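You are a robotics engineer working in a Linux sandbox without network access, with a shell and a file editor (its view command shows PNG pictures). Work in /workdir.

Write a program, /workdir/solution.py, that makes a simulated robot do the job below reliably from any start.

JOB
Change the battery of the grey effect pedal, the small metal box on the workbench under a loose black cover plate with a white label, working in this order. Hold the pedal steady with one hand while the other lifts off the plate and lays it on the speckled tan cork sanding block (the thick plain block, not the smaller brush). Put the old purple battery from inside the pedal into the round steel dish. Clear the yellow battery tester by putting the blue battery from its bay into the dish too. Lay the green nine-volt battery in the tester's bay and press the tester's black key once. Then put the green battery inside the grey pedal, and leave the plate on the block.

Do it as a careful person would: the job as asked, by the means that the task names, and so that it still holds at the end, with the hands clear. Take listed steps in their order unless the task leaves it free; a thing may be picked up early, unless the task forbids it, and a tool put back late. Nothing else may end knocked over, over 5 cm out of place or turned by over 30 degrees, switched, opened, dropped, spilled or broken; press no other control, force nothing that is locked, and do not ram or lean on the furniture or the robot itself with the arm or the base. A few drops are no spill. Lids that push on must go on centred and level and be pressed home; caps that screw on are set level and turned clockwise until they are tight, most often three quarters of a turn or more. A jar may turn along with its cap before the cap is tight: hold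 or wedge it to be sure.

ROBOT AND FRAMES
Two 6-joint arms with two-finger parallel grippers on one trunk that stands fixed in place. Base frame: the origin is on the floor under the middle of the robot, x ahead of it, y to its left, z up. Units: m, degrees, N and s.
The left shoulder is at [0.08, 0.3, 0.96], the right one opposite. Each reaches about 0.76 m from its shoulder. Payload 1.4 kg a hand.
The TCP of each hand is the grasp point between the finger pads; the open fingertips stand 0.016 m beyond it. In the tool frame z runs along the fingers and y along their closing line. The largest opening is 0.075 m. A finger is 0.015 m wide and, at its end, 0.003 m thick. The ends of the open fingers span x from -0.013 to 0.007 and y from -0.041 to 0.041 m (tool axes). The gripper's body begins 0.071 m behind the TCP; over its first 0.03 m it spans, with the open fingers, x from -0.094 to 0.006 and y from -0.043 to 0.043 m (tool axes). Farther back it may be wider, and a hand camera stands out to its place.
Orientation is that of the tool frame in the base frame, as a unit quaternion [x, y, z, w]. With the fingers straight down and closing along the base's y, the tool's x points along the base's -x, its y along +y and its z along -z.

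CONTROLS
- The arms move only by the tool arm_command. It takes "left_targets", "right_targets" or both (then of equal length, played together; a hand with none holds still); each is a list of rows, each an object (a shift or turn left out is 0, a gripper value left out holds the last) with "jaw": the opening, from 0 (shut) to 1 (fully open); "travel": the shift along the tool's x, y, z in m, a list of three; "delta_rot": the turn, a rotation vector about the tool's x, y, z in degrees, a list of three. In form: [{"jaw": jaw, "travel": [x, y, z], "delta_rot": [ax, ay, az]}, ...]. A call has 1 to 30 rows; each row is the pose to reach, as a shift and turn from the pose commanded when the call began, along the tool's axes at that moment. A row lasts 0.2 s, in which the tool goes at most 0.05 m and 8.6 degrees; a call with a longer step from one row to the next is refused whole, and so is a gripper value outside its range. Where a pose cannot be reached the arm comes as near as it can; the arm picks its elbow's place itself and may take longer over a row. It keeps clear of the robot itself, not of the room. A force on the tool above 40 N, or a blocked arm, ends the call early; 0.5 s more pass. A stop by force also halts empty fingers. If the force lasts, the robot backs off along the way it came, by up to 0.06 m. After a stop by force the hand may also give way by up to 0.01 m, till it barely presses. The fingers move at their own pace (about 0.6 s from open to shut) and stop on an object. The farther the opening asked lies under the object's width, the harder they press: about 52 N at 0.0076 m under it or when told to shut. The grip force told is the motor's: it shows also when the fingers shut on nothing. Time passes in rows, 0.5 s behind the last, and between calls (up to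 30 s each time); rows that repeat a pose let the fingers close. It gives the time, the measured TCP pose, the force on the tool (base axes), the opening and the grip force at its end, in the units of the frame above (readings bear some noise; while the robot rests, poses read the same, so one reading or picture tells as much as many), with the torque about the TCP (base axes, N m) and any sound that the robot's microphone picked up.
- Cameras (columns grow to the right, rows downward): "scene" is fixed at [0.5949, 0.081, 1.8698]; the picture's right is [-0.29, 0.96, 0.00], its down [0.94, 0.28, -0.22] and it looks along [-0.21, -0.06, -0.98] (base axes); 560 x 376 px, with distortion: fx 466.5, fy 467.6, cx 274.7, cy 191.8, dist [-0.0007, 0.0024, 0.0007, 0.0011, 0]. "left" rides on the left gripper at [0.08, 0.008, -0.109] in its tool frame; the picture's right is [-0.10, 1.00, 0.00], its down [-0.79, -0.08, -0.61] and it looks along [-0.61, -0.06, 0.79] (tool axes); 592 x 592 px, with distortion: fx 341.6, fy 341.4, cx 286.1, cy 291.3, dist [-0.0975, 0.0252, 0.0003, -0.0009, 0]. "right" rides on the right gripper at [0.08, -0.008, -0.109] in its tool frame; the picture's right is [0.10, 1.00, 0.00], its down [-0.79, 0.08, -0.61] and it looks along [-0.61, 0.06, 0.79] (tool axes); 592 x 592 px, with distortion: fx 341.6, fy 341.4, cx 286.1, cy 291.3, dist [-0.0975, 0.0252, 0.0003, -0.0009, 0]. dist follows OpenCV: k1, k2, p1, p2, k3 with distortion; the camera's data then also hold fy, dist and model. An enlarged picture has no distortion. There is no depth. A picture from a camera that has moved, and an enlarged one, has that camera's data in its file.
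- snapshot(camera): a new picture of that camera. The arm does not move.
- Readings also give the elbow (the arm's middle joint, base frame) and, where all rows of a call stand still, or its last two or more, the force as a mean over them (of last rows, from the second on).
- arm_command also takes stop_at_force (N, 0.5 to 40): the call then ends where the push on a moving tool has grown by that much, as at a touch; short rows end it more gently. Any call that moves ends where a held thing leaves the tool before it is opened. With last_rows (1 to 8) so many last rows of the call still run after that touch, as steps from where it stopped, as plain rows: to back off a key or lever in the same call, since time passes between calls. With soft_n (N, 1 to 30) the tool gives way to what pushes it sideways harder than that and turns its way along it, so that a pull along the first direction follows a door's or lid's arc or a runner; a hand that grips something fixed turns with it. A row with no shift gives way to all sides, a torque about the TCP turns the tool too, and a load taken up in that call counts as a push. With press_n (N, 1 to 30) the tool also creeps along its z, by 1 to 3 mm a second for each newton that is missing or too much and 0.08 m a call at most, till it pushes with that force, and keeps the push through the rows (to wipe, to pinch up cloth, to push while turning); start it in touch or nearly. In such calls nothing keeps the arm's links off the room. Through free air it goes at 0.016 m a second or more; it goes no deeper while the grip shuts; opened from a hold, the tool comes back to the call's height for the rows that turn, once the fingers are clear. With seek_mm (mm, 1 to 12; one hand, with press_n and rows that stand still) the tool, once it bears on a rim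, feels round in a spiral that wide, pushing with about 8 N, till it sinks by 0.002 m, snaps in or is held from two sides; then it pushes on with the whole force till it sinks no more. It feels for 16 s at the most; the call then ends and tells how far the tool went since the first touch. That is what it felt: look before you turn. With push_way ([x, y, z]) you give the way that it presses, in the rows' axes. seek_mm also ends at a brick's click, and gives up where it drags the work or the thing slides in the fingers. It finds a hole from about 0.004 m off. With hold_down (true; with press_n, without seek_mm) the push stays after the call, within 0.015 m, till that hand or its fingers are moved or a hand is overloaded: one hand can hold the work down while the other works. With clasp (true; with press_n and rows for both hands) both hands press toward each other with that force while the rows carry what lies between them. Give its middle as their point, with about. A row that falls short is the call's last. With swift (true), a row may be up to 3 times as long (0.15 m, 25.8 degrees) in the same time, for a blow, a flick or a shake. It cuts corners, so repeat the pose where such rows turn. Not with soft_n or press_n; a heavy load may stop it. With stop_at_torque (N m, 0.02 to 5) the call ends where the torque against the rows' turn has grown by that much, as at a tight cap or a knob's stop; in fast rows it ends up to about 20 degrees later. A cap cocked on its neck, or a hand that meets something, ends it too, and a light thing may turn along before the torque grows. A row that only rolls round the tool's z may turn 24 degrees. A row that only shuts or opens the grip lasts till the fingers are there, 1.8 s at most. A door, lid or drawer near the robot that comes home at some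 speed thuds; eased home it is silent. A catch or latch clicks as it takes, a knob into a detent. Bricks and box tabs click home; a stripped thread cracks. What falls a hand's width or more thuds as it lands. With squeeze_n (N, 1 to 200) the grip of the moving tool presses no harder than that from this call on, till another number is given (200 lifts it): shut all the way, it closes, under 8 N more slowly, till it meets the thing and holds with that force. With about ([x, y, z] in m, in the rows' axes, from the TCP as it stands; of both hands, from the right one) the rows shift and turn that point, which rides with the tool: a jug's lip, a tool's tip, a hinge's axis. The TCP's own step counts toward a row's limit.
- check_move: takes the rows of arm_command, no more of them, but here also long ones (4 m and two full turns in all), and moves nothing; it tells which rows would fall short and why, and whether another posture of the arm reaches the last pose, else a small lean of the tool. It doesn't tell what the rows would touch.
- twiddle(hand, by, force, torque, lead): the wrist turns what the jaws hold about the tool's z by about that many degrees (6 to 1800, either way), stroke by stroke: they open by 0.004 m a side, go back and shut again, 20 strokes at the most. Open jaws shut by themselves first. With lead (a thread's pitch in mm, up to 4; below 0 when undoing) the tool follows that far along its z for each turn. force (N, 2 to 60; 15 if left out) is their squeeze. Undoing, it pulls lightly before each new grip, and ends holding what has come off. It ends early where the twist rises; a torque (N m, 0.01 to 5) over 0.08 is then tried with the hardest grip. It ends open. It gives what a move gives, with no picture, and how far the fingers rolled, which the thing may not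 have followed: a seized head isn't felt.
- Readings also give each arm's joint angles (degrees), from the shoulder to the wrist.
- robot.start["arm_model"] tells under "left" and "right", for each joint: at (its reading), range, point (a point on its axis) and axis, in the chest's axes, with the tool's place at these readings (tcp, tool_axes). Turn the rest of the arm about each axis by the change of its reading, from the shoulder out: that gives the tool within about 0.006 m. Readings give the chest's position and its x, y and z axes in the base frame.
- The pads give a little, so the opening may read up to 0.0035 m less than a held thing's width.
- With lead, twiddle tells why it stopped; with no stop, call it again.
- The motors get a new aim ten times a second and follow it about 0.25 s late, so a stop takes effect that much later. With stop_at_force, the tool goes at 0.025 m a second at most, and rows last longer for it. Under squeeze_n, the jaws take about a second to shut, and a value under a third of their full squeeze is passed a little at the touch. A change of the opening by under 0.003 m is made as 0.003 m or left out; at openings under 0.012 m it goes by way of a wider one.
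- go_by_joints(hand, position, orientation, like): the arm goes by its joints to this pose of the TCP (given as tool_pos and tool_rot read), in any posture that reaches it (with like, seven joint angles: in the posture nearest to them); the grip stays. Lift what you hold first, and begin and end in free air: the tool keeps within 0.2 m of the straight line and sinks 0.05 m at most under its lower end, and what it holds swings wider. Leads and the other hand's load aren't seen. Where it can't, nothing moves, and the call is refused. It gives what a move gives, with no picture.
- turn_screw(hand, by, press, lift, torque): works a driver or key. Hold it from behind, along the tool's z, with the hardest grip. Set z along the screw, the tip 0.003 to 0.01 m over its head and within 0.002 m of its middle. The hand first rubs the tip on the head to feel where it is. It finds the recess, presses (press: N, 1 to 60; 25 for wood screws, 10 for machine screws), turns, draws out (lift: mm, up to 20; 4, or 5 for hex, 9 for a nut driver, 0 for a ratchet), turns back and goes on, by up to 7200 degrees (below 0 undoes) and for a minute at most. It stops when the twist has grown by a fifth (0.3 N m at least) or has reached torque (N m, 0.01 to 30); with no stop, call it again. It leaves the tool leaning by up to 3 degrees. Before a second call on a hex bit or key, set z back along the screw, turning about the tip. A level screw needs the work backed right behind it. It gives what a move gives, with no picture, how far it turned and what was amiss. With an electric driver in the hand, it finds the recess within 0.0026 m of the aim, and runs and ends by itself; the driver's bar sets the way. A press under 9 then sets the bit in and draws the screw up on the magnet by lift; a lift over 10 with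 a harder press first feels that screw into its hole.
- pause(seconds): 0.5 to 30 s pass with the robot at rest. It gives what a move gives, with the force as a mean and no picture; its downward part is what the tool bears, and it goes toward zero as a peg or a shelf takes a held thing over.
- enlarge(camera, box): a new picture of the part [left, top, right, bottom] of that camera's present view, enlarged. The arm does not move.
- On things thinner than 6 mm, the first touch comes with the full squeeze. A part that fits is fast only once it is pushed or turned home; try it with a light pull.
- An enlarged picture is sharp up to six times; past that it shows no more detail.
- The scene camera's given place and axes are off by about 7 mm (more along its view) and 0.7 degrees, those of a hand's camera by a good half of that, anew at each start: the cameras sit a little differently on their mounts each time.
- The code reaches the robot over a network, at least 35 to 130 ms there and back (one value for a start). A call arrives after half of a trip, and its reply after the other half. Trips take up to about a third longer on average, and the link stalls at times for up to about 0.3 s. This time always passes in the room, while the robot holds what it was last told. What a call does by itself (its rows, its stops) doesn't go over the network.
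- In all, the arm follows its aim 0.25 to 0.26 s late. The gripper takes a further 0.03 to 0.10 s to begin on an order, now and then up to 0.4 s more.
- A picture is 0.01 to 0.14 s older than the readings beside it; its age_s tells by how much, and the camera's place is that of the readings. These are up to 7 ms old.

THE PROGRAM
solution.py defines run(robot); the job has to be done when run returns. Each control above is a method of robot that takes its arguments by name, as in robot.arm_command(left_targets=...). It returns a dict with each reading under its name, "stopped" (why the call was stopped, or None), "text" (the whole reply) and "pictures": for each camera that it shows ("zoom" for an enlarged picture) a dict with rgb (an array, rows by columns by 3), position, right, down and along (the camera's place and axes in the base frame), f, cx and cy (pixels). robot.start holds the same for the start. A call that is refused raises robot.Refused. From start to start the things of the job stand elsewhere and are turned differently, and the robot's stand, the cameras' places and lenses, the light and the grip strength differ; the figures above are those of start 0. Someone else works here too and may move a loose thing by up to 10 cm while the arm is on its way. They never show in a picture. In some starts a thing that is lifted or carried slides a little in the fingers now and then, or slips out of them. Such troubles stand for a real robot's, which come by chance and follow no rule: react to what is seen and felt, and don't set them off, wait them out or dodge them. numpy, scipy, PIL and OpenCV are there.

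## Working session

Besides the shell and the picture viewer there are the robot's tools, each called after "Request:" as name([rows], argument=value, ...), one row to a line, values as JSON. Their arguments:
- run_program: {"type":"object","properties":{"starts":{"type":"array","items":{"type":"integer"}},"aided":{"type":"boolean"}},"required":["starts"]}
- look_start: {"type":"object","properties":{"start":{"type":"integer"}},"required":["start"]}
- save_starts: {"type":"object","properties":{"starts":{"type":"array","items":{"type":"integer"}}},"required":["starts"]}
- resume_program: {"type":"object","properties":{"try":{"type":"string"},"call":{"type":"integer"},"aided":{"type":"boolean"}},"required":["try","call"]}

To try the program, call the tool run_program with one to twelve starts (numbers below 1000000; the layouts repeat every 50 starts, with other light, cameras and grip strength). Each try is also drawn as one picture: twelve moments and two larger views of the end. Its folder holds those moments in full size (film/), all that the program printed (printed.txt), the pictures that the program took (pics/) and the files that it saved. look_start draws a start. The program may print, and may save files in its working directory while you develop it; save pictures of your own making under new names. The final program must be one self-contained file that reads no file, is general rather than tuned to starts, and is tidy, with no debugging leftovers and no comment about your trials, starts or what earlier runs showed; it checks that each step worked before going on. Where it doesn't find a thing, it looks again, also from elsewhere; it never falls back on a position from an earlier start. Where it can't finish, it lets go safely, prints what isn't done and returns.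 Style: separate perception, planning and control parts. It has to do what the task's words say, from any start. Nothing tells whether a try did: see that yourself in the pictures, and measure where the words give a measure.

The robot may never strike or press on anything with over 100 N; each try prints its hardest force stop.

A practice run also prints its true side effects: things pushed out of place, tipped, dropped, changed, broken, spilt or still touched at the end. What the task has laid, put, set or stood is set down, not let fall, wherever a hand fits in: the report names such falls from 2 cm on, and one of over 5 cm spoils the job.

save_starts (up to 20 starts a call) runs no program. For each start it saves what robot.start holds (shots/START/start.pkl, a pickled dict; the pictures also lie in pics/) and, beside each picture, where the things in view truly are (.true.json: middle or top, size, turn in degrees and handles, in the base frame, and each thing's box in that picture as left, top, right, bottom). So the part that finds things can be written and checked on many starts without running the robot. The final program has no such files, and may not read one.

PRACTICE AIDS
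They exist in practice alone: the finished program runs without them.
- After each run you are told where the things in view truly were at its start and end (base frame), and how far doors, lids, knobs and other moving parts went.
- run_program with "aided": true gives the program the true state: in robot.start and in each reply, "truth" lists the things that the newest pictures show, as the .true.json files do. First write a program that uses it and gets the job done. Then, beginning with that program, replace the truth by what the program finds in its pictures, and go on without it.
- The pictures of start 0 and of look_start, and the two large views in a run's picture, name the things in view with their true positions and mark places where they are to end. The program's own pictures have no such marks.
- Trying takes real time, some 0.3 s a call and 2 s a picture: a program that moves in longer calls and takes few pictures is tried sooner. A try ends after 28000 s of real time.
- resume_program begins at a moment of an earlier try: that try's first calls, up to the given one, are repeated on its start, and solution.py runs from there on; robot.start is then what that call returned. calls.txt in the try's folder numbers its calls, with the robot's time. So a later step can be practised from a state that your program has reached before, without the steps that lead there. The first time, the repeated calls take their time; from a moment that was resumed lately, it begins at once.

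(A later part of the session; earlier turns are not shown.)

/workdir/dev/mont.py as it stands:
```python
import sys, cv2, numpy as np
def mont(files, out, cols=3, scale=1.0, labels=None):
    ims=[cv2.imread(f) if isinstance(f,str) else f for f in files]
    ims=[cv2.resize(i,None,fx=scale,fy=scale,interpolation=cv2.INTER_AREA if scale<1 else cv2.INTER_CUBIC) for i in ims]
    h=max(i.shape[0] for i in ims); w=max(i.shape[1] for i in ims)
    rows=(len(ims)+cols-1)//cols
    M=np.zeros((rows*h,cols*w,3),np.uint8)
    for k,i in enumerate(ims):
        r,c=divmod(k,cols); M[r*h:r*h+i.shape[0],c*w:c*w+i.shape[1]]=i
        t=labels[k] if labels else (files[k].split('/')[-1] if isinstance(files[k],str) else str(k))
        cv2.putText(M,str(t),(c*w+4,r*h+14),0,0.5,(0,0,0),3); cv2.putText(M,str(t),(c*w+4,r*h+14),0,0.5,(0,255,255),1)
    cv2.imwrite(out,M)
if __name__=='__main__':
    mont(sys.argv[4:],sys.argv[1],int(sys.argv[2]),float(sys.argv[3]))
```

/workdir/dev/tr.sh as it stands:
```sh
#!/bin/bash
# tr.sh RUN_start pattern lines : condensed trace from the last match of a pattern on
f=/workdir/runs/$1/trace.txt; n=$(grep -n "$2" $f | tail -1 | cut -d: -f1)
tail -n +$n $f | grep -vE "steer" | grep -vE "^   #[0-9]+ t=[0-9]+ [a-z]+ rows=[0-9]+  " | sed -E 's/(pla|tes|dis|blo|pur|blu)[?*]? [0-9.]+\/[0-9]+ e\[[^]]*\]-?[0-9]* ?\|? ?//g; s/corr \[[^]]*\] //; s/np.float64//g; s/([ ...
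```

Request:
run_program(starts=[132,150,153,169,170,171,172,173,174,175,176,177], aided=true)

```text
start 132: the program ran to its end; ended at 480 s after 276 calls; force stops 0; side effects: none; picture: runs/039_start132/film.png
truly, at the start (base frame, m): grey effect pedal middle [0.52, -0.02, 0.904], turned 0.0 degrees; pedal base plate middle [0.495, -0.014, 0.929], turned 0.0 degrees; sanding block middle [0.447, 0.178, 0.895], turned 26.0 degrees; old nine-volt battery middle [0.548, -0.021, 0.904], turned -90.0 degrees; steel parts dish middle [0.6, 0.15, 0.901], turned -90.0 degrees; blue nine-volt battery middle [0.552, -0.175, 0.902], turned -90.0 degrees; green nine-volt battery middle [0.416, -0.055, 0.888], turned 52.0 degrees; tester bay top [0.552, -0.173, 0.894], turned -90.0 degrees; battery test key middle [0.552, -0.235, 0.909], slid to -0.0 (shut 0.0, open 0.002); battery tester middle [0.57, -0.2, 0.893], turned -90.0 degrees; grey pedal jack middle [0.496, -0.059, 0.902], turned to 0.0 degrees (shut 0.0, open 8.0); pot holding block middle [0.725, 0.305, 0.895], turned -90.0 degrees; volume pot middle [0.725, 0.32, 0.903], turned -90.0 degrees; desoldering wick middle [0.741, 0.164, 0.884], turned -20.0 degrees; top bench drawer middle [0.585, -0.62, 0.76], slid to 0.0 (shut 0.0, open 0.36)
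truly, at the end (base frame, m): grey effect pedal middle [0.521, -0.022, 0.904], turned 1.0 degrees; pedal base plate middle [0.451, 0.178, 0.911], turned 26.0 degrees; sanding block middle [0.447, 0.178, 0.895], turned 26.0 degrees; old nine-volt battery middle [0.604, 0.124, 0.902], turned 0.0 degrees; steel parts dish middle [0.6, 0.15, 0.901], turned -90.0 degrees; blue nine-volt battery middle [0.604, 0.175, 0.902], turned 1.0 degrees; green nine-volt battery middle [0.492, -0.015, 0.914], turned -124.0 degrees; tester bay top [0.558, -0.173, 0.894], turned -91.0 degrees; battery test key middle [0.557, -0.235, 0.909], slid to -0.0 (shut 0.0, open 0.002); battery tester middle [0.575, -0.2, 0.893], turned -91.0 degrees; grey pedal jack middle [0.498, -0.061, 0.902], turned to 0.0 degrees (shut 0.0, open 8.0)
truly, parts that move: battery test key slides from 0 (shut) to 2 (open) mm: -0 at the start, -0 to 2 on the way, -0 at the end; grey pedal jack turns from 0 (shut) to 8 (open) degrees: 0 at the start, 0 to 0 on the way, 0 at the end; top bench drawer slides from 0 (shut) to 360 (open) mm: 0 at the start, 0 to 0 on the way, 0 at the end
Trying again: the right hand has no clean grip on the green battery.
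INJECTED DROP over the tester
Trying again: the green battery slipped out of the right hand.
Trying again: the tester is not where it was.
INJECTED DROP over the pedal
Trying again: the green battery slipped out of the right hand.
Stopping: no hand can take the green battery to the pedal.
Not done: put the green battery into the pedal; check the result.
real time 655

start 150: the program ran to its end; ended at 539 s after 293 calls; force stops 0; side effects: none; picture: runs/039_start150/film.png
truly, at the start (base frame, m): grey effect pedal middle [0.52, 0.03, 0.904], turned 0.0 degrees; pedal base plate middle [0.495, 0.036, 0.929], turned 0.0 degrees; sanding block middle [0.441, 0.136, 0.895], turned -158.0 degrees; old nine-volt battery middle [0.548, 0.029, 0.904], turned -90.0 degrees; steel parts dish middle [0.6, 0.2, 0.901], turned -90.0 degrees; blue nine-volt battery middle [0.552, -0.125, 0.902], turned -90.0 degrees; green nine-volt battery middle [0.449, -0.07, 0.888], turned 104.0 degrees; tester bay top [0.552, -0.123, 0.894], turned -90.0 degrees; battery test key middle [0.552, -0.185, 0.909], slid to -0.0 (shut 0.0, open 0.002); battery tester middle [0.57, -0.15, 0.893], turned -90.0 degrees; top bench drawer middle [0.585, -0.57, 0.76], slid to 0.0 (shut 0.0, open 0.36); pot holding block middle [0.725, 0.355, 0.895], turned -90.0 degrees; red hookup wire middle [0.725, 0.338, 0.908], turned -90.0 degrees; volume pot middle [0.725, 0.37, 0.903], turned -90.0 degrees; desoldering wick middle [0.741, 0.214, 0.884], turned -20.0 degrees; red plectrum middle [0.714, 0.145, 0.881], turned -60.0 degrees
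truly, at the end (base frame, m): grey effect pedal middle [0.52, 0.029, 0.904], turned 0.0 degrees; pedal base plate middle [0.445, 0.137, 0.911], turned 23.0 degrees; sanding block middle [0.441, 0.136, 0.895], turned -158.0 degrees; old nine-volt battery middle [0.604, 0.173, 0.902], turned -1.0 degrees; steel parts dish middle [0.6, 0.2, 0.901], turned -90.0 degrees; blue nine-volt battery middle [0.602, 0.226, 0.902], turned 0.0 degrees; green nine-volt battery middle [0.55, 0.033, 0.904], turned -91.0 degrees; tester bay top [0.556, -0.128, 0.894], turned -87.0 degrees; battery test key middle [0.559, -0.189, 0.909], slid to -0.0 (shut 0.0, open 0.002); battery tester middle [0.575, -0.153, 0.893], turned -87.0 degrees; grey pedal jack middle [0.496, -0.01, 0.902], turned to 0.0 degrees (shut 0.0, open 8.0)
truly, parts that move: battery test key slides from 0 (shut) to 2 (open) mm: -0 at the start, -0 to 2 on the way, -0 at the end; top bench drawer slides from 0 (shut) to 360 (open) mm: 0 at the start, 0 to 0 on the way, 0 at the end; grey pedal jack turns from 0 (shut) to 8 (open) degrees: 0 at the start, 0 to 0 on the way, 0 at the end
INJECTED DROP over the tester
Trying again: the green battery slipped out of the right hand.
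INJECTED DROP over the pedal
Trying again: the green battery slipped out of the right hand.
The battery is changed.
real time 727

start 153: the program ran to its end; ended at 407 s after 215 calls; force stops 0; side effects: none; picture: runs/039_start153/film.png
truly, at the start (base frame, m): grey effect pedal middle [0.52, 0.03, 0.904], turned 0.0 degrees; pedal base plate middle [0.495, 0.036, 0.929], turned 0.0 degrees; sanding block middle [0.474, 0.165, 0.895], turned -94.0 degrees; old nine-volt battery middle [0.548, 0.029, 0.904], turned -90.0 degrees; steel parts dish middle [0.6, 0.2, 0.901], turned -90.0 degrees; blue nine-volt battery middle [0.552, -0.125, 0.902], turned -90.0 degrees; green nine-volt battery middle [0.423, -0.05, 0.888], turned -5.0 degrees; tester bay top [0.552, -0.123, 0.894], turned -90.0 degrees; battery test key middle [0.552, -0.185, 0.909], slid to -0.0 (shut 0.0, open 0.002); battery tester middle [0.57, -0.15, 0.893], turned -90.0 degrees; top bench drawer middle [0.585, -0.57, 0.76], slid to 0.0 (shut 0.0, open 0.36); pot holding block middle [0.725, 0.355, 0.895], turned -90.0 degrees; red hookup wire middle [0.725, 0.338, 0.908], turned -90.0 degrees; desoldering wick middle [0.741, 0.214, 0.884], turned -20.0 degrees; volume pot middle [0.725, 0.37, 0.903], turned -90.0 degrees; red plectrum middle [0.714, 0.145, 0.881], turned -60.0 degrees
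truly, at the end (base frame, m): grey effect pedal middle [0.521, 0.029, 0.904], turned 0.0 degrees; pedal base plate middle [0.476, 0.165, 0.911], turned -94.0 degrees; sanding block middle [0.474, 0.165, 0.895], turned -94.0 degrees; old nine-volt battery middle [0.588, 0.177, 0.902], turned -60.0 degrees; steel parts dish middle [0.6, 0.2, 0.901], turned -90.0 degrees; blue nine-volt battery middle [0.623, 0.216, 0.902], turned -30.0 degrees; green nine-volt battery middle [0.554, 0.008, 0.904], turned -1.0 degrees; tester bay top [0.554, -0.123, 0.894], turned -91.0 degrees; battery test key middle [0.553, -0.185, 0.909], slid to -0.0 (shut 0.0, open 0.002); battery tester middle [0.572, -0.15, 0.893], turned -91.0 degrees; grey pedal jack middle [0.496, -0.009, 0.902], turned to 0.0 degrees (shut 0.0, open 8.0)
truly, parts that move: battery test key slides from 0 (shut) to 2 (open) mm: -0 at the start, -0 to 2 on the way, -0 at the end; top bench drawer slides from 0 (shut) to 360 (open) mm: 0 at the start, 0 to 0 on the way, 0 at the end; grey pedal jack turns from 0 (shut) to 8 (open) degrees: 0 at the start, 0 to 0 on the way, 0 at the end
INJECTED DROP over the tester
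Trying again: the green battery slipped out of the right hand.
INJECTED DROP over the pedal
Trying again: the green battery slipped out of the right hand.
The battery is changed.
real time 613

start 169: the program ran to its end; ended at 409 s after 237 calls; force stops 0; side effects: none; picture: runs/039_start169/film.png
truly, at the start (base frame, m): grey effect pedal middle [0.42, -0.02, 0.904], turned 0.0 degrees; pedal base plate middle [0.395, -0.014, 0.929], turned 0.0 degrees; sanding block middle [0.391, 0.091, 0.895], turned -44.0 degrees; old nine-volt battery middle [0.448, -0.021, 0.904], turned -90.0 degrees; steel parts dish middle [0.489, 0.268, 0.901], turned -85.0 degrees; blue nine-volt battery middle [0.452, -0.175, 0.902], turned -90.0 degrees; green nine-volt battery middle [0.385, -0.114, 0.888], turned 148.0 degrees; tester bay top [0.452, -0.173, 0.894], turned -90.0 degrees; battery test key middle [0.452, -0.235, 0.909], slid to -0.0 (shut 0.0, open 0.002); volume pot middle [0.625, 0.32, 0.903], turned -90.0 degrees; red hookup wire middle [0.625, 0.288, 0.908], turned -90.0 degrees; pot holding block middle [0.625, 0.305, 0.895], turned -90.0 degrees; desoldering wick middle [0.641, 0.164, 0.884], turned -20.0 degrees; battery tester middle [0.47, -0.2, 0.893], turned -90.0 degrees; scorched soldering board middle [0.665, 0.315, 0.883], turned -90.0 degrees; red plectrum middle [0.614, 0.095, 0.881], turned -60.0 degrees
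truly, at the end (base frame, m): grey effect pedal middle [0.422, -0.021, 0.904], turned 1.0 degrees; pedal base plate middle [0.392, 0.091, 0.911], turned -44.0 degrees; sanding block middle [0.391, 0.091, 0.895], turned -44.0 degrees; old nine-volt battery middle [0.476, 0.287, 0.902], turned 29.0 degrees; steel parts dish middle [0.489, 0.268, 0.901], turned -84.0 degrees; blue nine-volt battery middle [0.509, 0.249, 0.902], turned 29.0 degrees; green nine-volt battery middle [0.454, -0.019, 0.904], turned -89.0 degrees; tester bay top [0.452, -0.178, 0.894], turned -89.0 degrees; battery test key middle [0.453, -0.239, 0.909], slid to -0.0 (shut 0.0, open 0.002); battery tester middle [0.47, -0.204, 0.893], turned -89.0 degrees; grey pedal jack middle [0.398, -0.06, 0.902], turned to 0.0 degrees (shut 0.0, open 8.0); volume pot middle [0.625, 0.32, 0.903], turned -90.0 degrees; pot holding block middle [0.625, 0.305, 0.895], turned -90.0 degrees; red hookup wire middle [0.625, 0.288, 0.908], turned -90.0 degrees; spare guitar neck middle [0.628, -0.459, 0.89], turned -90.0 degrees; desoldering wick middle [0.641, 0.164, 0.884], turned -20.0 degrees
truly, parts that move: battery test key slides from 0 (shut) to 2 (open) mm: -0 at the start, -0 to 2 on the way, -0 at the end; top bench drawer slides from 0 (shut) to 360 (open) mm: 0 at the start, 0 to 0 on the way, 0 at the end; grey pedal jack turns from 0 (shut) to 8 (open) degrees: 0 at the start, 0 to 0 on the way, 0 at the end; case latch wing turns from 0 (shut) to 180 (open) degrees: 0 at the start, 0 to 0 on the way, 0 at the end
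Trying again: the green battery is not where it was.
INJECTED DROP over the tester
Trying again: the green battery slipped out of the right hand.
INJECTED DROP over the pedal
Trying again: the green battery slipped out of the right hand.
The battery is changed.
real time 587

start 170: the program ran to its end; ended at 461 s after 248 calls; force stops 0; side effects: none; picture: runs/039_start170/film.png
truly, at the start (base frame, m): grey effect pedal middle [0.42, -0.02, 0.904], turned 0.0 degrees; pedal base plate middle [0.395, -0.014, 0.929], turned 0.0 degrees; sanding block middle [0.342, 0.228, 0.895], turned 37.0 degrees; old nine-volt battery middle [0.448, -0.021, 0.904], turned -90.0 degrees; steel parts dish middle [0.5, 0.15, 0.901], turned -90.0 degrees; blue nine-volt battery middle [0.452, -0.175, 0.902], turned -90.0 degrees; green nine-volt battery middle [0.314, -0.131, 0.888], turned 164.0 degrees; tester bay top [0.452, -0.173, 0.894], turned -90.0 degrees; battery test key middle [0.452, -0.235, 0.909], slid to -0.0 (shut 0.0, open 0.002); volume pot middle [0.625, 0.32, 0.903], turned -90.0 degrees; red hookup wire middle [0.625, 0.288, 0.908], turned -90.0 degrees; pot holding block middle [0.625, 0.305, 0.895], turned -90.0 degrees; battery tester middle [0.47, -0.2, 0.893], turned -90.0 degrees; desoldering wick middle [0.641, 0.164, 0.884], turned -20.0 degrees; scorched soldering board middle [0.665, 0.315, 0.883], turned -90.0 degrees; red plectrum middle [0.614, 0.095, 0.881], turned -60.0 degrees
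truly, at the end (base frame, m): grey effect pedal middle [0.422, -0.019, 0.904], turned 0.0 degrees; pedal base plate middle [0.344, 0.228, 0.911], turned 38.0 degrees; sanding block middle [0.342, 0.228, 0.895], turned 37.0 degrees; old nine-volt battery middle [0.519, 0.132, 0.902], turned 29.0 degrees; steel parts dish middle [0.5, 0.15, 0.901], turned -90.0 degrees; blue nine-volt battery middle [0.478, 0.154, 0.902], turned -120.0 degrees; green nine-volt battery middle [0.453, -0.018, 0.909], turned 87.0 degrees; tester bay top [0.449, -0.173, 0.894], turned -89.0 degrees; battery test key middle [0.45, -0.234, 0.909], slid to -0.0 (shut 0.0, open 0.002); battery tester middle [0.467, -0.199, 0.893], turned -89.0 degrees; grey pedal jack middle [0.398, -0.058, 0.902], turned to 0.0 degrees (shut 0.0, open 8.0); volume pot middle [0.625, 0.32, 0.903], turned -90.0 degrees; pot holding block middle [0.625, 0.305, 0.895], turned -90.0 degrees; red hookup wire middle [0.625, 0.288, 0.908], turned -90.0 degrees; spare guitar neck middle [0.628, -0.459, 0.89], turned -90.0 degrees; scorched soldering board middle [0.665, 0.315, 0.883], turned -90.0 degrees
truly, parts that move: battery test key slides from 0 (shut) to 2 (open) mm: -0 at the start, -0 to 2 on the way, -0 at the end; top bench drawer slides from 0 (shut) to 360 (open) mm: 0 at the start, 0 to 0 on the way, 0 at the end; grey pedal jack turns from 0 (shut) to 8 (open) degrees: 0 at the start, 0 to 0 on the way, 0 at the end
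INJECTED DROP over the tester
Trying again: the green battery slipped out of the right hand.
Trying again: the green battery is not where it was.
Trying again: the green battery is not where it was.
Trying again: the green battery is not where it was.
INJECTED DROP over the pedal
Trying again: the green battery slipped out of the right hand.
The battery is changed.
real time 687

start 171: the program ran to its end; ended at 498 s after 260 calls; force stops 0; side effects: none; picture: runs/039_start171/film.png
truly, at the start (base frame, m): grey effect pedal middle [0.42, -0.02, 0.904], turned 0.0 degrees; pedal base plate middle [0.395, -0.014, 0.929], turned 0.0 degrees; sanding block middle [0.345, 0.19, 0.895], turned -64.0 degrees; old nine-volt battery middle [0.448, -0.021, 0.904], turned -90.0 degrees; steel parts dish middle [0.5, 0.15, 0.901], turned -90.0 degrees; blue nine-volt battery middle [0.452, -0.175, 0.902], turned -90.0 degrees; green nine-volt battery middle [0.385, -0.168, 0.888], turned -52.0 degrees; tester bay top [0.452, -0.173, 0.894], turned -90.0 degrees; battery test key middle [0.452, -0.235, 0.909], slid to -0.0 (shut 0.0, open 0.002); volume pot middle [0.625, 0.32, 0.903], turned -90.0 degrees; red hookup wire middle [0.625, 0.288, 0.908], turned -90.0 degrees; pot holding block middle [0.625, 0.305, 0.895], turned -90.0 degrees; battery tester middle [0.47, -0.2, 0.893], turned -90.0 degrees; desoldering wick middle [0.641, 0.164, 0.884], turned -20.0 degrees; scorched soldering board middle [0.665, 0.315, 0.883], turned -90.0 degrees; grey pedal jack middle [0.396, -0.059, 0.902], turned to 0.0 degrees (shut 0.0, open 8.0)
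truly, at the end (base frame, m): grey effect pedal middle [0.42, -0.019, 0.904], turned 0.0 degrees; pedal base plate middle [0.348, 0.189, 0.911], turned -64.0 degrees; sanding block middle [0.345, 0.189, 0.895], turned -64.0 degrees; old nine-volt battery middle [0.482, 0.169, 0.902], turned 30.0 degrees; steel parts dish middle [0.5, 0.15, 0.901], turned -90.0 degrees; blue nine-volt battery middle [0.506, 0.131, 0.902], turned -149.0 degrees; green nine-volt battery middle [0.45, -0.017, 0.904], turned -91.0 degrees; tester bay top [0.452, -0.173, 0.894], turned -91.0 degrees; battery test key middle [0.451, -0.234, 0.909], slid to -0.0 (shut 0.0, open 0.002); battery tester middle [0.47, -0.2, 0.893], turned -91.0 degrees; grey pedal jack middle [0.397, -0.058, 0.902], turned to 0.0 degrees (shut 0.0, open 8.0); volume pot middle [0.625, 0.32, 0.903], turned -90.0 degrees; pot holding block middle [0.625, 0.305, 0.895], turned -90.0 degrees; red hookup wire middle [0.625, 0.288, 0.908], turned -90.0 degrees; spare guitar neck middle [0.628, -0.459, 0.89], turned -90.0 degrees; desoldering wick middle [0.641, 0.164, 0.884], turned -20.0 degrees
truly, parts that move: battery test key slides from 0 (shut) to 2 (open) mm: -0 at the start, -0 to 2 on the way, -0 at the end; grey pedal jack turns from 0 (shut) to 8 (open) degrees: 0 at the start, 0 to 0 on the way, 0 at the end; top bench drawer slides from 0 (shut) to 360 (open) mm: 0 at the start, 0 to 0 on the way, 0 at the end
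INJECTED DROP over the tester
Trying again: the green battery slipped out of the right hand.
INJECTED DROP over the pedal
Trying again: the green battery slipped out of the right hand.
The battery is changed.
real time 677

start 172: the program ran to its end; ended at 746 s after 316 calls; force stops 0; side effects: none; picture: runs/039_start172/film.png
truly, at the start (base frame, m): grey effect pedal middle [0.47, -0.07, 0.904], turned 0.0 degrees; pedal base plate middle [0.445, -0.064, 0.929], turned 0.0 degrees; sanding block middle [0.41, 0.17, 0.895], turned -61.0 degrees; old nine-volt battery middle [0.498, -0.071, 0.904], turned -90.0 degrees; steel parts dish middle [0.55, 0.1, 0.901], turned -90.0 degrees; blue nine-volt battery middle [0.502, -0.225, 0.902], turned -90.0 degrees; green nine-volt battery middle [0.384, -0.19, 0.888], turned 116.0 degrees; tester bay top [0.502, -0.223, 0.894], turned -90.0 degrees; battery test key middle [0.502, -0.285, 0.909], slid to -0.0 (shut 0.0, open 0.002); battery tester middle [0.52, -0.25, 0.893], turned -90.0 degrees; grey pedal jack middle [0.446, -0.109, 0.902], turned to 0.0 degrees (shut 0.0, open 8.0); volume pot middle [0.675, 0.27, 0.903], turned -90.0 degrees; pot holding block middle [0.675, 0.255, 0.895], turned -90.0 degrees; red hookup wire middle [0.675, 0.238, 0.908], turned -90.0 degrees; desoldering wick middle [0.691, 0.114, 0.884], turned -20.0 degrees; scorched soldering board middle [0.715, 0.265, 0.883], turned -90.0 degrees
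truly, at the end (base frame, m): grey effect pedal middle [0.471, -0.069, 0.904], turned -1.0 degrees; pedal base plate middle [0.413, 0.169, 0.911], turned -60.0 degrees; sanding block middle [0.41, 0.17, 0.895], turned -61.0 degrees; old nine-volt battery middle [0.535, 0.085, 0.902], turned -150.0 degrees; steel parts dish middle [0.55, 0.1, 0.901], turned -90.0 degrees; blue nine-volt battery middle [0.569, 0.12, 0.902], turned -60.0 degrees; green nine-volt battery middle [0.499, -0.067, 0.904], turned 89.0 degrees; tester bay top [0.503, -0.223, 0.894], turned -90.0 degrees; battery test key middle [0.503, -0.284, 0.909], slid to -0.0 (shut 0.0, open 0.002); battery tester middle [0.521, -0.249, 0.893], turned -90.0 degrees; grey pedal jack middle [0.447, -0.107, 0.902], turned to 0.0 degrees (shut 0.0, open 8.0); volume pot middle [0.675, 0.27, 0.903], turned -90.0 degrees; case latch wing middle [0.605, 0.606, 0.912], turned to 0.0 degrees (shut 0.0, open 180.0)
truly, parts that move: battery test key slides from 0 (shut) to 2 (open) mm: -0 at the start, -0 to 2 on the way, -0 at the end; grey pedal jack turns from 0 (shut) to 8 (open) degrees: 0 at the start, 0 to 0 on the way, 0 at the end; case latch wing turns from 0 (shut) to 180 (open) degrees: 0 at the start, 0 to 0 on the way, 0 at the end
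INJECTED DROP over the tester
Trying again: the green battery slipped out of the right hand.
Trying again: the green battery is not where it was.
Trying again: the green battery is not where it was.
Trying again: the green battery is not where it was.
Trying again: the green battery is not where it was.
Trying again: the green battery is not where it was.
Trying again: the green battery is not where it was.
Trying again: the green battery is not where it was.
INJECTED DROP over the pedal
Trying again: the green battery slipped out of the right hand.
The battery is changed.
real time 1066

start 173: the program ran to its end; ended at 410 s after 237 calls; force stops 0; side effects: none; picture: runs/039_start173/film.png
truly, at the start (base frame, m): grey effect pedal middle [0.42, 0.03, 0.904], turned 0.0 degrees; pedal base plate middle [0.395, 0.036, 0.929], turned 0.0 degrees; sanding block middle [0.364, 0.282, 0.895], turned -86.0 degrees; old nine-volt battery middle [0.448, 0.029, 0.904], turned -90.0 degrees; steel parts dish middle [0.5, 0.2, 0.901], turned -90.0 degrees; blue nine-volt battery middle [0.452, -0.125, 0.902], turned -90.0 degrees; green nine-volt battery middle [0.347, -0.075, 0.888], turned 47.0 degrees; tester bay top [0.452, -0.123, 0.894], turned -90.0 degrees; battery test key middle [0.452, -0.185, 0.909], slid to -0.0 (shut 0.0, open 0.002); red hookup wire middle [0.625, 0.338, 0.908], turned -90.0 degrees; volume pot middle [0.625, 0.37, 0.903], turned -90.0 degrees; pot holding block middle [0.625, 0.355, 0.895], turned -90.0 degrees; desoldering wick middle [0.641, 0.214, 0.884], turned -20.0 degrees; red plectrum middle [0.614, 0.145, 0.881], turned -60.0 degrees; top bench drawer middle [0.485, -0.57, 0.76], slid to 0.0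 (shut 0.0, open 0.36); blue plectrum middle [0.61, 0.109, 0.881], turned 10.0 degrees
truly, at the end (base frame, m): grey effect pedal middle [0.419, 0.029, 0.904], turned 0.0 degrees; pedal base plate middle [0.369, 0.282, 0.911], turned -87.0 degrees; sanding block middle [0.365, 0.282, 0.895], turned -86.0 degrees; old nine-volt battery middle [0.52, 0.183, 0.902], turned 30.0 degrees; steel parts dish middle [0.5, 0.2, 0.901], turned -90.0 degrees; blue nine-volt battery middle [0.487, 0.219, 0.902], turned 31.0 degrees; green nine-volt battery middle [0.45, 0.033, 0.904], turned 90.0 degrees; tester bay top [0.452, -0.124, 0.894], turned -90.0 degrees; battery test key middle [0.452, -0.185, 0.909], slid to -0.0 (shut 0.0, open 0.002); battery tester middle [0.47, -0.15, 0.893], turned -90.0 degrees; volume pot middle [0.625, 0.37, 0.903], turned -90.0 degrees; red hookup wire middle [0.625, 0.338, 0.908], turned -90.0 degrees; grey pedal jack middle [0.395, -0.009, 0.902], turned to 0.0 degrees (shut 0.0, open 8.0); pot holding block middle [0.625, 0.355, 0.895], turned -90.0 degrees; spare guitar neck middle [0.628, -0.409, 0.89], turned -90.0 degrees; desoldering wick middle [0.641, 0.214, 0.884], turned -20.0 degrees
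truly, parts that move: battery test key slides from 0 (shut) to 2 (open) mm: -0 at the start, -0 to 2 on the way, -0 at the end; top bench drawer slides from 0 (shut) to 360 (open) mm: 0 at the start, 0 to 0 on the way, 0 at the end; grey pedal jack turns from 0 (shut) to 8 (open) degrees: 0 at the start, 0 to 0 on the way, 0 at the end
INJECTED DROP over the tester
Trying again: the green battery slipped out of the right hand.
INJECTED DROP over the pedal
Trying again: the green battery slipped out of the right hand.
The battery is changed.
real time 542

start 174: the program ran to its end; ended at 466 s after 233 calls; force stops 0; side effects: none; picture: runs/039_start174/film.png
truly, at the start (base frame, m): grey effect pedal middle [0.47, -0.02, 0.904], turned 0.0 degrees; pedal base plate middle [0.445, -0.014, 0.929], turned 0.0 degrees; sanding block middle [0.391, 0.204, 0.895], turned 82.0 degrees; old nine-volt battery middle [0.498, -0.021, 0.904], turned -90.0 degrees; steel parts dish middle [0.537, 0.145, 0.901], turned -93.0 degrees; blue nine-volt battery middle [0.502, -0.175, 0.902], turned -90.0 degrees; green nine-volt battery middle [0.368, -0.099, 0.888], turned -58.0 degrees; tester bay top [0.502, -0.173, 0.894], turned -90.0 degrees; battery test key middle [0.502, -0.235, 0.909], slid to -0.0 (shut 0.0, open 0.002); battery tester middle [0.52, -0.2, 0.893], turned -90.0 degrees; desoldering wick middle [0.691, 0.164, 0.884], turned -20.0 degrees; top bench drawer middle [0.535, -0.62, 0.76], slid to 0.0 (shut 0.0, open 0.36); red plectrum middle [0.664, 0.095, 0.881], turned -60.0 degrees; spare guitar neck middle [0.678, -0.459, 0.89], turned -90.0 degrees; blue plectrum middle [0.66, 0.059, 0.881], turned 10.0 degrees
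truly, at the end (base frame, m): grey effect pedal middle [0.469, -0.02, 0.904], turned 0.0 degrees; pedal base plate middle [0.393, 0.205, 0.911], turned -98.0 degrees; old nine-volt battery middle [0.521, 0.13, 0.902], turned -120.0 degrees; steel parts dish middle [0.537, 0.145, 0.901], turned -93.0 degrees; blue nine-volt battery middle [0.556, 0.164, 0.902], turned -61.0 degrees; green nine-volt battery middle [0.513, -0.014, 0.911], turned 90.0 degrees; tester bay top [0.503, -0.173, 0.894], turned -90.0 degrees; battery test key middle [0.502, -0.234, 0.909], slid to -0.0 (shut 0.0, open 0.002); battery tester middle [0.52, -0.199, 0.893], turned -90.0 degrees; grey pedal jack middle [0.445, -0.059, 0.902], turned to 0.0 degrees (shut 0.0, open 8.0); pot holding block middle [0.675, 0.305, 0.895], turned -90.0 degrees; spare guitar neck middle [0.678, -0.459, 0.89], turned -90.0 degrees
truly, parts that move: battery test key slides from 0 (shut) to 2 (open) mm: -0 at the start, -0 to 2 on the way, -0 at the end; top bench drawer slides from 0 (shut) to 360 (open) mm: 0 at the start, 0 to 0 on the way, 0 at the end; grey pedal jack turns from 0 (shut) to 8 (open) degrees: 0 at the start, 0 to 0 on the way, 0 at the end
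INJECTED DROP over the tester
Trying again: the green battery slipped out of the right hand.
INJECTED DROP over the pedal
Trying again: the green battery slipped out of the right hand.
Stopping: no hand can take the green battery to the pedal.
Not done: put the green battery into the pedal; check the result.
real time 646

start 175: the program ran to its end; ended at 427 s after 235 calls; force stops 0; side effects: none; picture: runs/039_start175/film.png
truly, at the start (base frame, m): grey effect pedal middle [0.52, 0.03, 0.904], turned 0.0 degrees; pedal base plate middle [0.495, 0.036, 0.929], turned 0.0 degrees; sanding block middle [0.433, 0.219, 0.895], turned 8.0 degrees; old nine-volt battery middle [0.548, 0.029, 0.904], turned -90.0 degrees; steel parts dish middle [0.6, 0.2, 0.901], turned -90.0 degrees; blue nine-volt battery middle [0.552, -0.125, 0.902], turned -90.0 degrees; green nine-volt battery middle [0.489, -0.121, 0.888], turned -85.0 degrees; tester bay top [0.552, -0.123, 0.894], turned -90.0 degrees; battery test key middle [0.552, -0.185, 0.909], slid to -0.0 (shut 0.0, open 0.002); battery tester middle [0.57, -0.15, 0.893], turned -90.0 degrees; top bench drawer middle [0.585, -0.57, 0.76], slid to 0.0 (shut 0.0, open 0.36); pot holding block middle [0.725, 0.355, 0.895], turned -90.0 degrees; red hookup wire middle [0.725, 0.338, 0.908], turned -90.0 degrees; volume pot middle [0.725, 0.37, 0.903], turned -90.0 degrees; desoldering wick middle [0.741, 0.214, 0.884], turned -20.0 degrees; red plectrum middle [0.714, 0.145, 0.881], turned -60.0 degrees
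truly, at the end (base frame, m): grey effect pedal middle [0.52, 0.029, 0.904], turned 0.0 degrees; pedal base plate middle [0.44, 0.22, 0.911], turned 8.0 degrees; sanding block middle [0.433, 0.219, 0.895], turned 8.0 degrees; old nine-volt battery middle [0.588, 0.179, 0.902], turned -59.0 degrees; steel parts dish middle [0.6, 0.2, 0.901], turned -90.0 degrees; blue nine-volt battery middle [0.621, 0.219, 0.902], turned -29.0 degrees; green nine-volt battery middle [0.564, 0.032, 0.904], turned -87.0 degrees; tester bay top [0.552, -0.127, 0.894], turned -89.0 degrees; battery test key middle [0.552, -0.189, 0.909], slid to -0.0 (shut 0.0, open 0.002); battery tester middle [0.57, -0.154, 0.893], turned -89.0 degrees; grey pedal jack middle [0.496, -0.009, 0.902], turned to 0.0 degrees (shut 0.0, open 8.0)
truly, parts that move: battery test key slides from 0 (shut) to 2 (open) mm: -0 at the start, -0 to 2 on the way, -0 at the end; top bench drawer slides from 0 (shut) to 360 (open) mm: 0 at the start, 0 to 0 on the way, 0 at the end; grey pedal jack turns from 0 (shut) to 8 (open) degrees: 0 at the start, 0 to 0 on the way, 0 at the end
INJECTED DROP over the tester
Trying again: the green battery slipped out of the right hand.
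Trying again: the right hand has no clean grip on the green battery.
INJECTED DROP over the pedal
Trying again: the green battery slipped out of the right hand.
The battery is changed.
real time 598

start 176: the program ran to its end; ended at 743 s after 333 calls; force stops 0; side effects: none; picture: runs/039_start176/film.png
truly, at the start (base frame, m): grey effect pedal middle [0.47, -0.02, 0.904], turned 0.0 degrees; pedal base plate middle [0.445, -0.014, 0.929], turned 0.0 degrees; sanding block middle [0.38, 0.13, 0.895], turned 72.0 degrees; old nine-volt battery middle [0.498, -0.021, 0.904], turned -90.0 degrees; steel parts dish middle [0.537, 0.13, 0.901], turned 159.0 degrees; blue nine-volt battery middle [0.502, -0.175, 0.902], turned -90.0 degrees; green nine-volt battery middle [0.399, -0.087, 0.888], turned 9.0 degrees; tester bay top [0.502, -0.173, 0.894], turned -90.0 degrees; battery test key middle [0.502, -0.235, 0.909], slid to -0.0 (shut 0.0, open 0.002); battery tester middle [0.52, -0.2, 0.893], turned -90.0 degrees; grey pedal jack middle [0.446, -0.059, 0.902], turned to 0.0 degrees (shut 0.0, open 8.0); desoldering wick middle [0.691, 0.164, 0.884], turned -20.0 degrees; top bench drawer middle [0.535, -0.62, 0.76], slid to 0.0 (shut 0.0, open 0.36); scorched soldering board middle [0.715, 0.315, 0.883], turned -90.0 degrees; spare guitar neck middle [0.678, -0.459, 0.89], turned -90.0 degrees; red plectrum middle [0.664, 0.095, 0.881], turned -60.0 degrees
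truly, at the end (base frame, m): grey effect pedal middle [0.47, -0.021, 0.904], turned -1.0 degrees; pedal base plate middle [0.378, 0.129, 0.911], turned -107.0 degrees; old nine-volt battery middle [0.522, 0.114, 0.902], turned -149.0 degrees; steel parts dish middle [0.537, 0.13, 0.901], turned 159.0 degrees; blue nine-volt battery middle [0.557, 0.15, 0.902], turned -59.0 degrees; green nine-volt battery middle [0.499, -0.021, 0.904], turned -91.0 degrees; tester bay top [0.504, -0.173, 0.894], turned -91.0 degrees; battery test key middle [0.503, -0.235, 0.909], slid to -0.0 (shut 0.0, open 0.002); battery tester middle [0.521, -0.2, 0.893], turned -91.0 degrees; grey pedal jack middle [0.445, -0.059, 0.902], turned to 0.0 degrees (shut 0.0, open 8.0); volume pot middle [0.675, 0.32, 0.903], turned -90.0 degrees; pot holding block middle [0.675, 0.305, 0.895], turned -90.0 degrees; red hookup wire middle [0.675, 0.288, 0.908], turned -90.0 degrees
truly, parts that move: battery test key slides from 0 (shut) to 2 (open) mm: -0 at the start, -0 to 2 on the way, -0 at the end; grey pedal jack turns from 0 (shut) to 8 (open) degrees: 0 at the start, 0 to 0 on the way, 0 at the end; top bench drawer slides from 0 (shut) to 360 (open) mm: 0 at the start, 0 to 0 on the way, 0 at the end
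INJECTED DROP over the tester
Trying again: the green battery slipped out of the right hand.
Trying again: the green battery is not where it was.
Trying again: the green battery is not where it was.
Trying again: the green battery is not where it was.
Trying again: the green battery is not where it was.
Trying again: the green battery is not where it was.
INJECTED DROP over the pedal
Trying again: the green battery slipped out of the right hand.
The battery is changed.
real time 1062

start 177: the program ran to its end; ended at 502 s after 303 calls; force stops 0; side effects: none; picture: runs/039_start177/film.png
truly, at the start (base frame, m): grey effect pedal middle [0.47, -0.02, 0.904], turned 0.0 degrees; pedal base plate middle [0.445, -0.014, 0.929], turned 0.0 degrees; sanding block middle [0.399, 0.159, 0.895], turned -40.0 degrees; old nine-volt battery middle [0.498, -0.021, 0.904], turned -90.0 degrees; steel parts dish middle [0.55, 0.15, 0.901], turned -90.0 degrees; blue nine-volt battery middle [0.502, -0.175, 0.902], turned -90.0 degrees; green nine-volt battery middle [0.383, -0.111, 0.888], turned 154.0 degrees; tester bay top [0.502, -0.173, 0.894], turned -90.0 degrees; battery test key middle [0.502, -0.235, 0.909], slid to -0.0 (shut 0.0, open 0.002); battery tester middle [0.52, -0.2, 0.893], turned -90.0 degrees; desoldering wick middle [0.691, 0.164, 0.884], turned -20.0 degrees; top bench drawer middle [0.535, -0.62, 0.76], slid to 0.0 (shut 0.0, open 0.36); red plectrum middle [0.664, 0.095, 0.881], turned -60.0 degrees; spare guitar neck middle [0.678, -0.459, 0.89], turned -90.0 degrees; blue plectrum middle [0.66, 0.059, 0.881], turned 10.0 degrees
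truly, at the end (base frame, m): grey effect pedal middle [0.47, -0.02, 0.904], turned 0.0 degrees; pedal base plate middle [0.404, 0.158, 0.911], turned -40.0 degrees; old nine-volt battery middle [0.573, 0.132, 0.902], turned 30.0 degrees; steel parts dish middle [0.55, 0.15, 0.901], turned -90.0 degrees; blue nine-volt battery middle [0.526, 0.152, 0.902], turned -149.0 degrees; green nine-volt battery middle [0.5, -0.022, 0.904], turned 90.0 degrees; tester bay top [0.5, -0.173, 0.894], turned -89.0 degrees; battery test key middle [0.501, -0.235, 0.909], slid to -0.0 (shut 0.0, open 0.002); battery tester middle [0.518, -0.199, 0.893], turned -89.0 degrees; grey pedal jack middle [0.446, -0.059, 0.902], turned to 0.0 degrees (shut 0.0, open 8.0); volume pot middle [0.675, 0.32, 0.903], turned -90.0 degrees; pot holding block middle [0.675, 0.305, 0.895], turned -90.0 degrees; red hookup wire middle [0.675, 0.288, 0.908], turned -90.0 degrees
truly, parts that move: battery test key slides from 0 (shut) to 2 (open) mm: -0 at the start, -0 to 2 on the way, -0 at the end; top bench drawer slides from 0 (shut) to 360 (open) mm: 0 at the start, 0 to 0 on the way, 0 at the end; grey pedal jack turns from 0 (shut) to 8 (open) degrees: 0 at the start, 0 to 0 on the way, 0 at the end
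INJECTED DROP over the tester
Trying again: the green battery slipped out of the right hand.
Trying again: the green battery slipped out of the right hand.
INJECTED DROP over the pedal
Trying again: the green battery slipped out of the right hand.
The battery is changed.
real time 705
```

```bash
cd /workdir; for s in 132 174; do echo == $s; dev/tr.sh 039_start$s "INJECTED DROP over the pedal" 30; ls runs/039_start$s/v*_right.jpg | tail -3; done; python dev/mont.py view/a.png 3 0.8 $(ls runs/039_start132/v*_right.jpg | tail -3) $(ls runs/039_start174/v*_right.jpg | tail -3)
```

```text
== 132
PRINT INJECTED DROP over the pedal
PRINT Trying again: the green battery slipped out of the right hand.
MOVE green battery
INSPECT green battery
  look #271 right 4.5s/m24 ped 0.94/242 e[-3.4  5.3 -0. ]-1 | gre 0.67/36 e[ 2.4  8.8 -5. ]-0
   outlines True 1 0.0s misfit 0.90 -> 0.90  tilt 90
   outlines True 2 0.1s misfit 1.86 -> 0.59 OVERRULED tilt 43
  look #273 right 3.8s/m20 ped 0.94/245 e[-2.8  5.9 -0. ]-1 | gre 0.90/36 e[-6.9  2.7  2.3]2
   outlines True 3 0.1s misfit 0.71 -> 0.71  tilt 43
  look #275 right 3.2s/m19 ped 0.92/241 e[-3.1  5.4 -0. ]-1 | gre 0.26/39 e[-6.9  2.7  2.3]2
 plan 4.3s None
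PRINT Stopping: no hand can take the green battery to the pedal.
PRINT Not done: put the green battery into the pedal; check the result.
TRUTH ped [521. -22. 904.] yaw 1.0 tilt 0; pla [451. 178. 911.] yaw 26.0 tilt 0; blo [447. 178. 895.] yaw 26.0 tilt 0; pur [604. 124. 902.] yaw 0.0 tilt 0; dis [600. 150.
runs/039_start132/v271_right.jpg
runs/039_start132/v273_right.jpg
runs/039_start132/v275_right.jpg
== 174
PRINT INJECTED DROP over the pedal
PRINT Trying again: the green battery slipped out of the right hand.
MOVE green battery
INSPECT green battery
  look #219 left 3.6s/m21 ped 0.95/250 e[-12.  14.   0.]-1 | gre 0.82/30 e[-4.1  6.2 -6.5]178
  look #222 right 6.4s/m30 ped 0.90/181 e[-11.9  14.9   0. ]-1 | gre? 0.39/24 e[-4.1  6.2 -6.5]178
  survey #224 0.9s ped 0.95/242 e[-11.9  14.9   0. ]-1 | gre 0.81/25 e[-4.1  6.2 -6.5]178
  look #226 right 3.2s/m29 ped 0.89/184 e[-12.2  15.2   0. ]-1 | gre 0.84/38 e[-11.   14.   -3.4]180
   outlines True 1 0.0s misfit 0.64 -> 0.64  tilt 34
   outlines True 2 0.1s misfit 1.77 -> 0.03 OVERRULED tilt 59
  look #229 left 4.0s/m17 ped 0.97/202 e[-12.1  14.4   0. ]-1 | gre 0.86/32 e[-14.1  11.3   3. ]-179
   outlines True 3 0.1s misfit 0.05 -> 0.05  tilt 59
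  look #232 right 3.5s/m28 ped 0.89/181 e[-12.  15.   0.]-1 | gre 0.35/39 e[-14.1  11.3   3. ]-179
 plan 1.5s None
PRINT Stopping: no hand can take the green battery to the pedal.
PRINT Not done: put the green battery into the pedal; check the result.
TRUTH ped [469. -20. 904.] yaw 0.0 tilt 0; pla [393. 205. 911.] yaw -98.0 tilt 0; blo [391. 204. 895.] yaw 82.0 tilt 0; pur [521. 130. 902.] yaw -120.0 tilt 0; dis [537. 
runs/039_start174/v222_right.jpg
runs/039_start174/v226_right.jpg
runs/039_start174/v232_right.jpg
```

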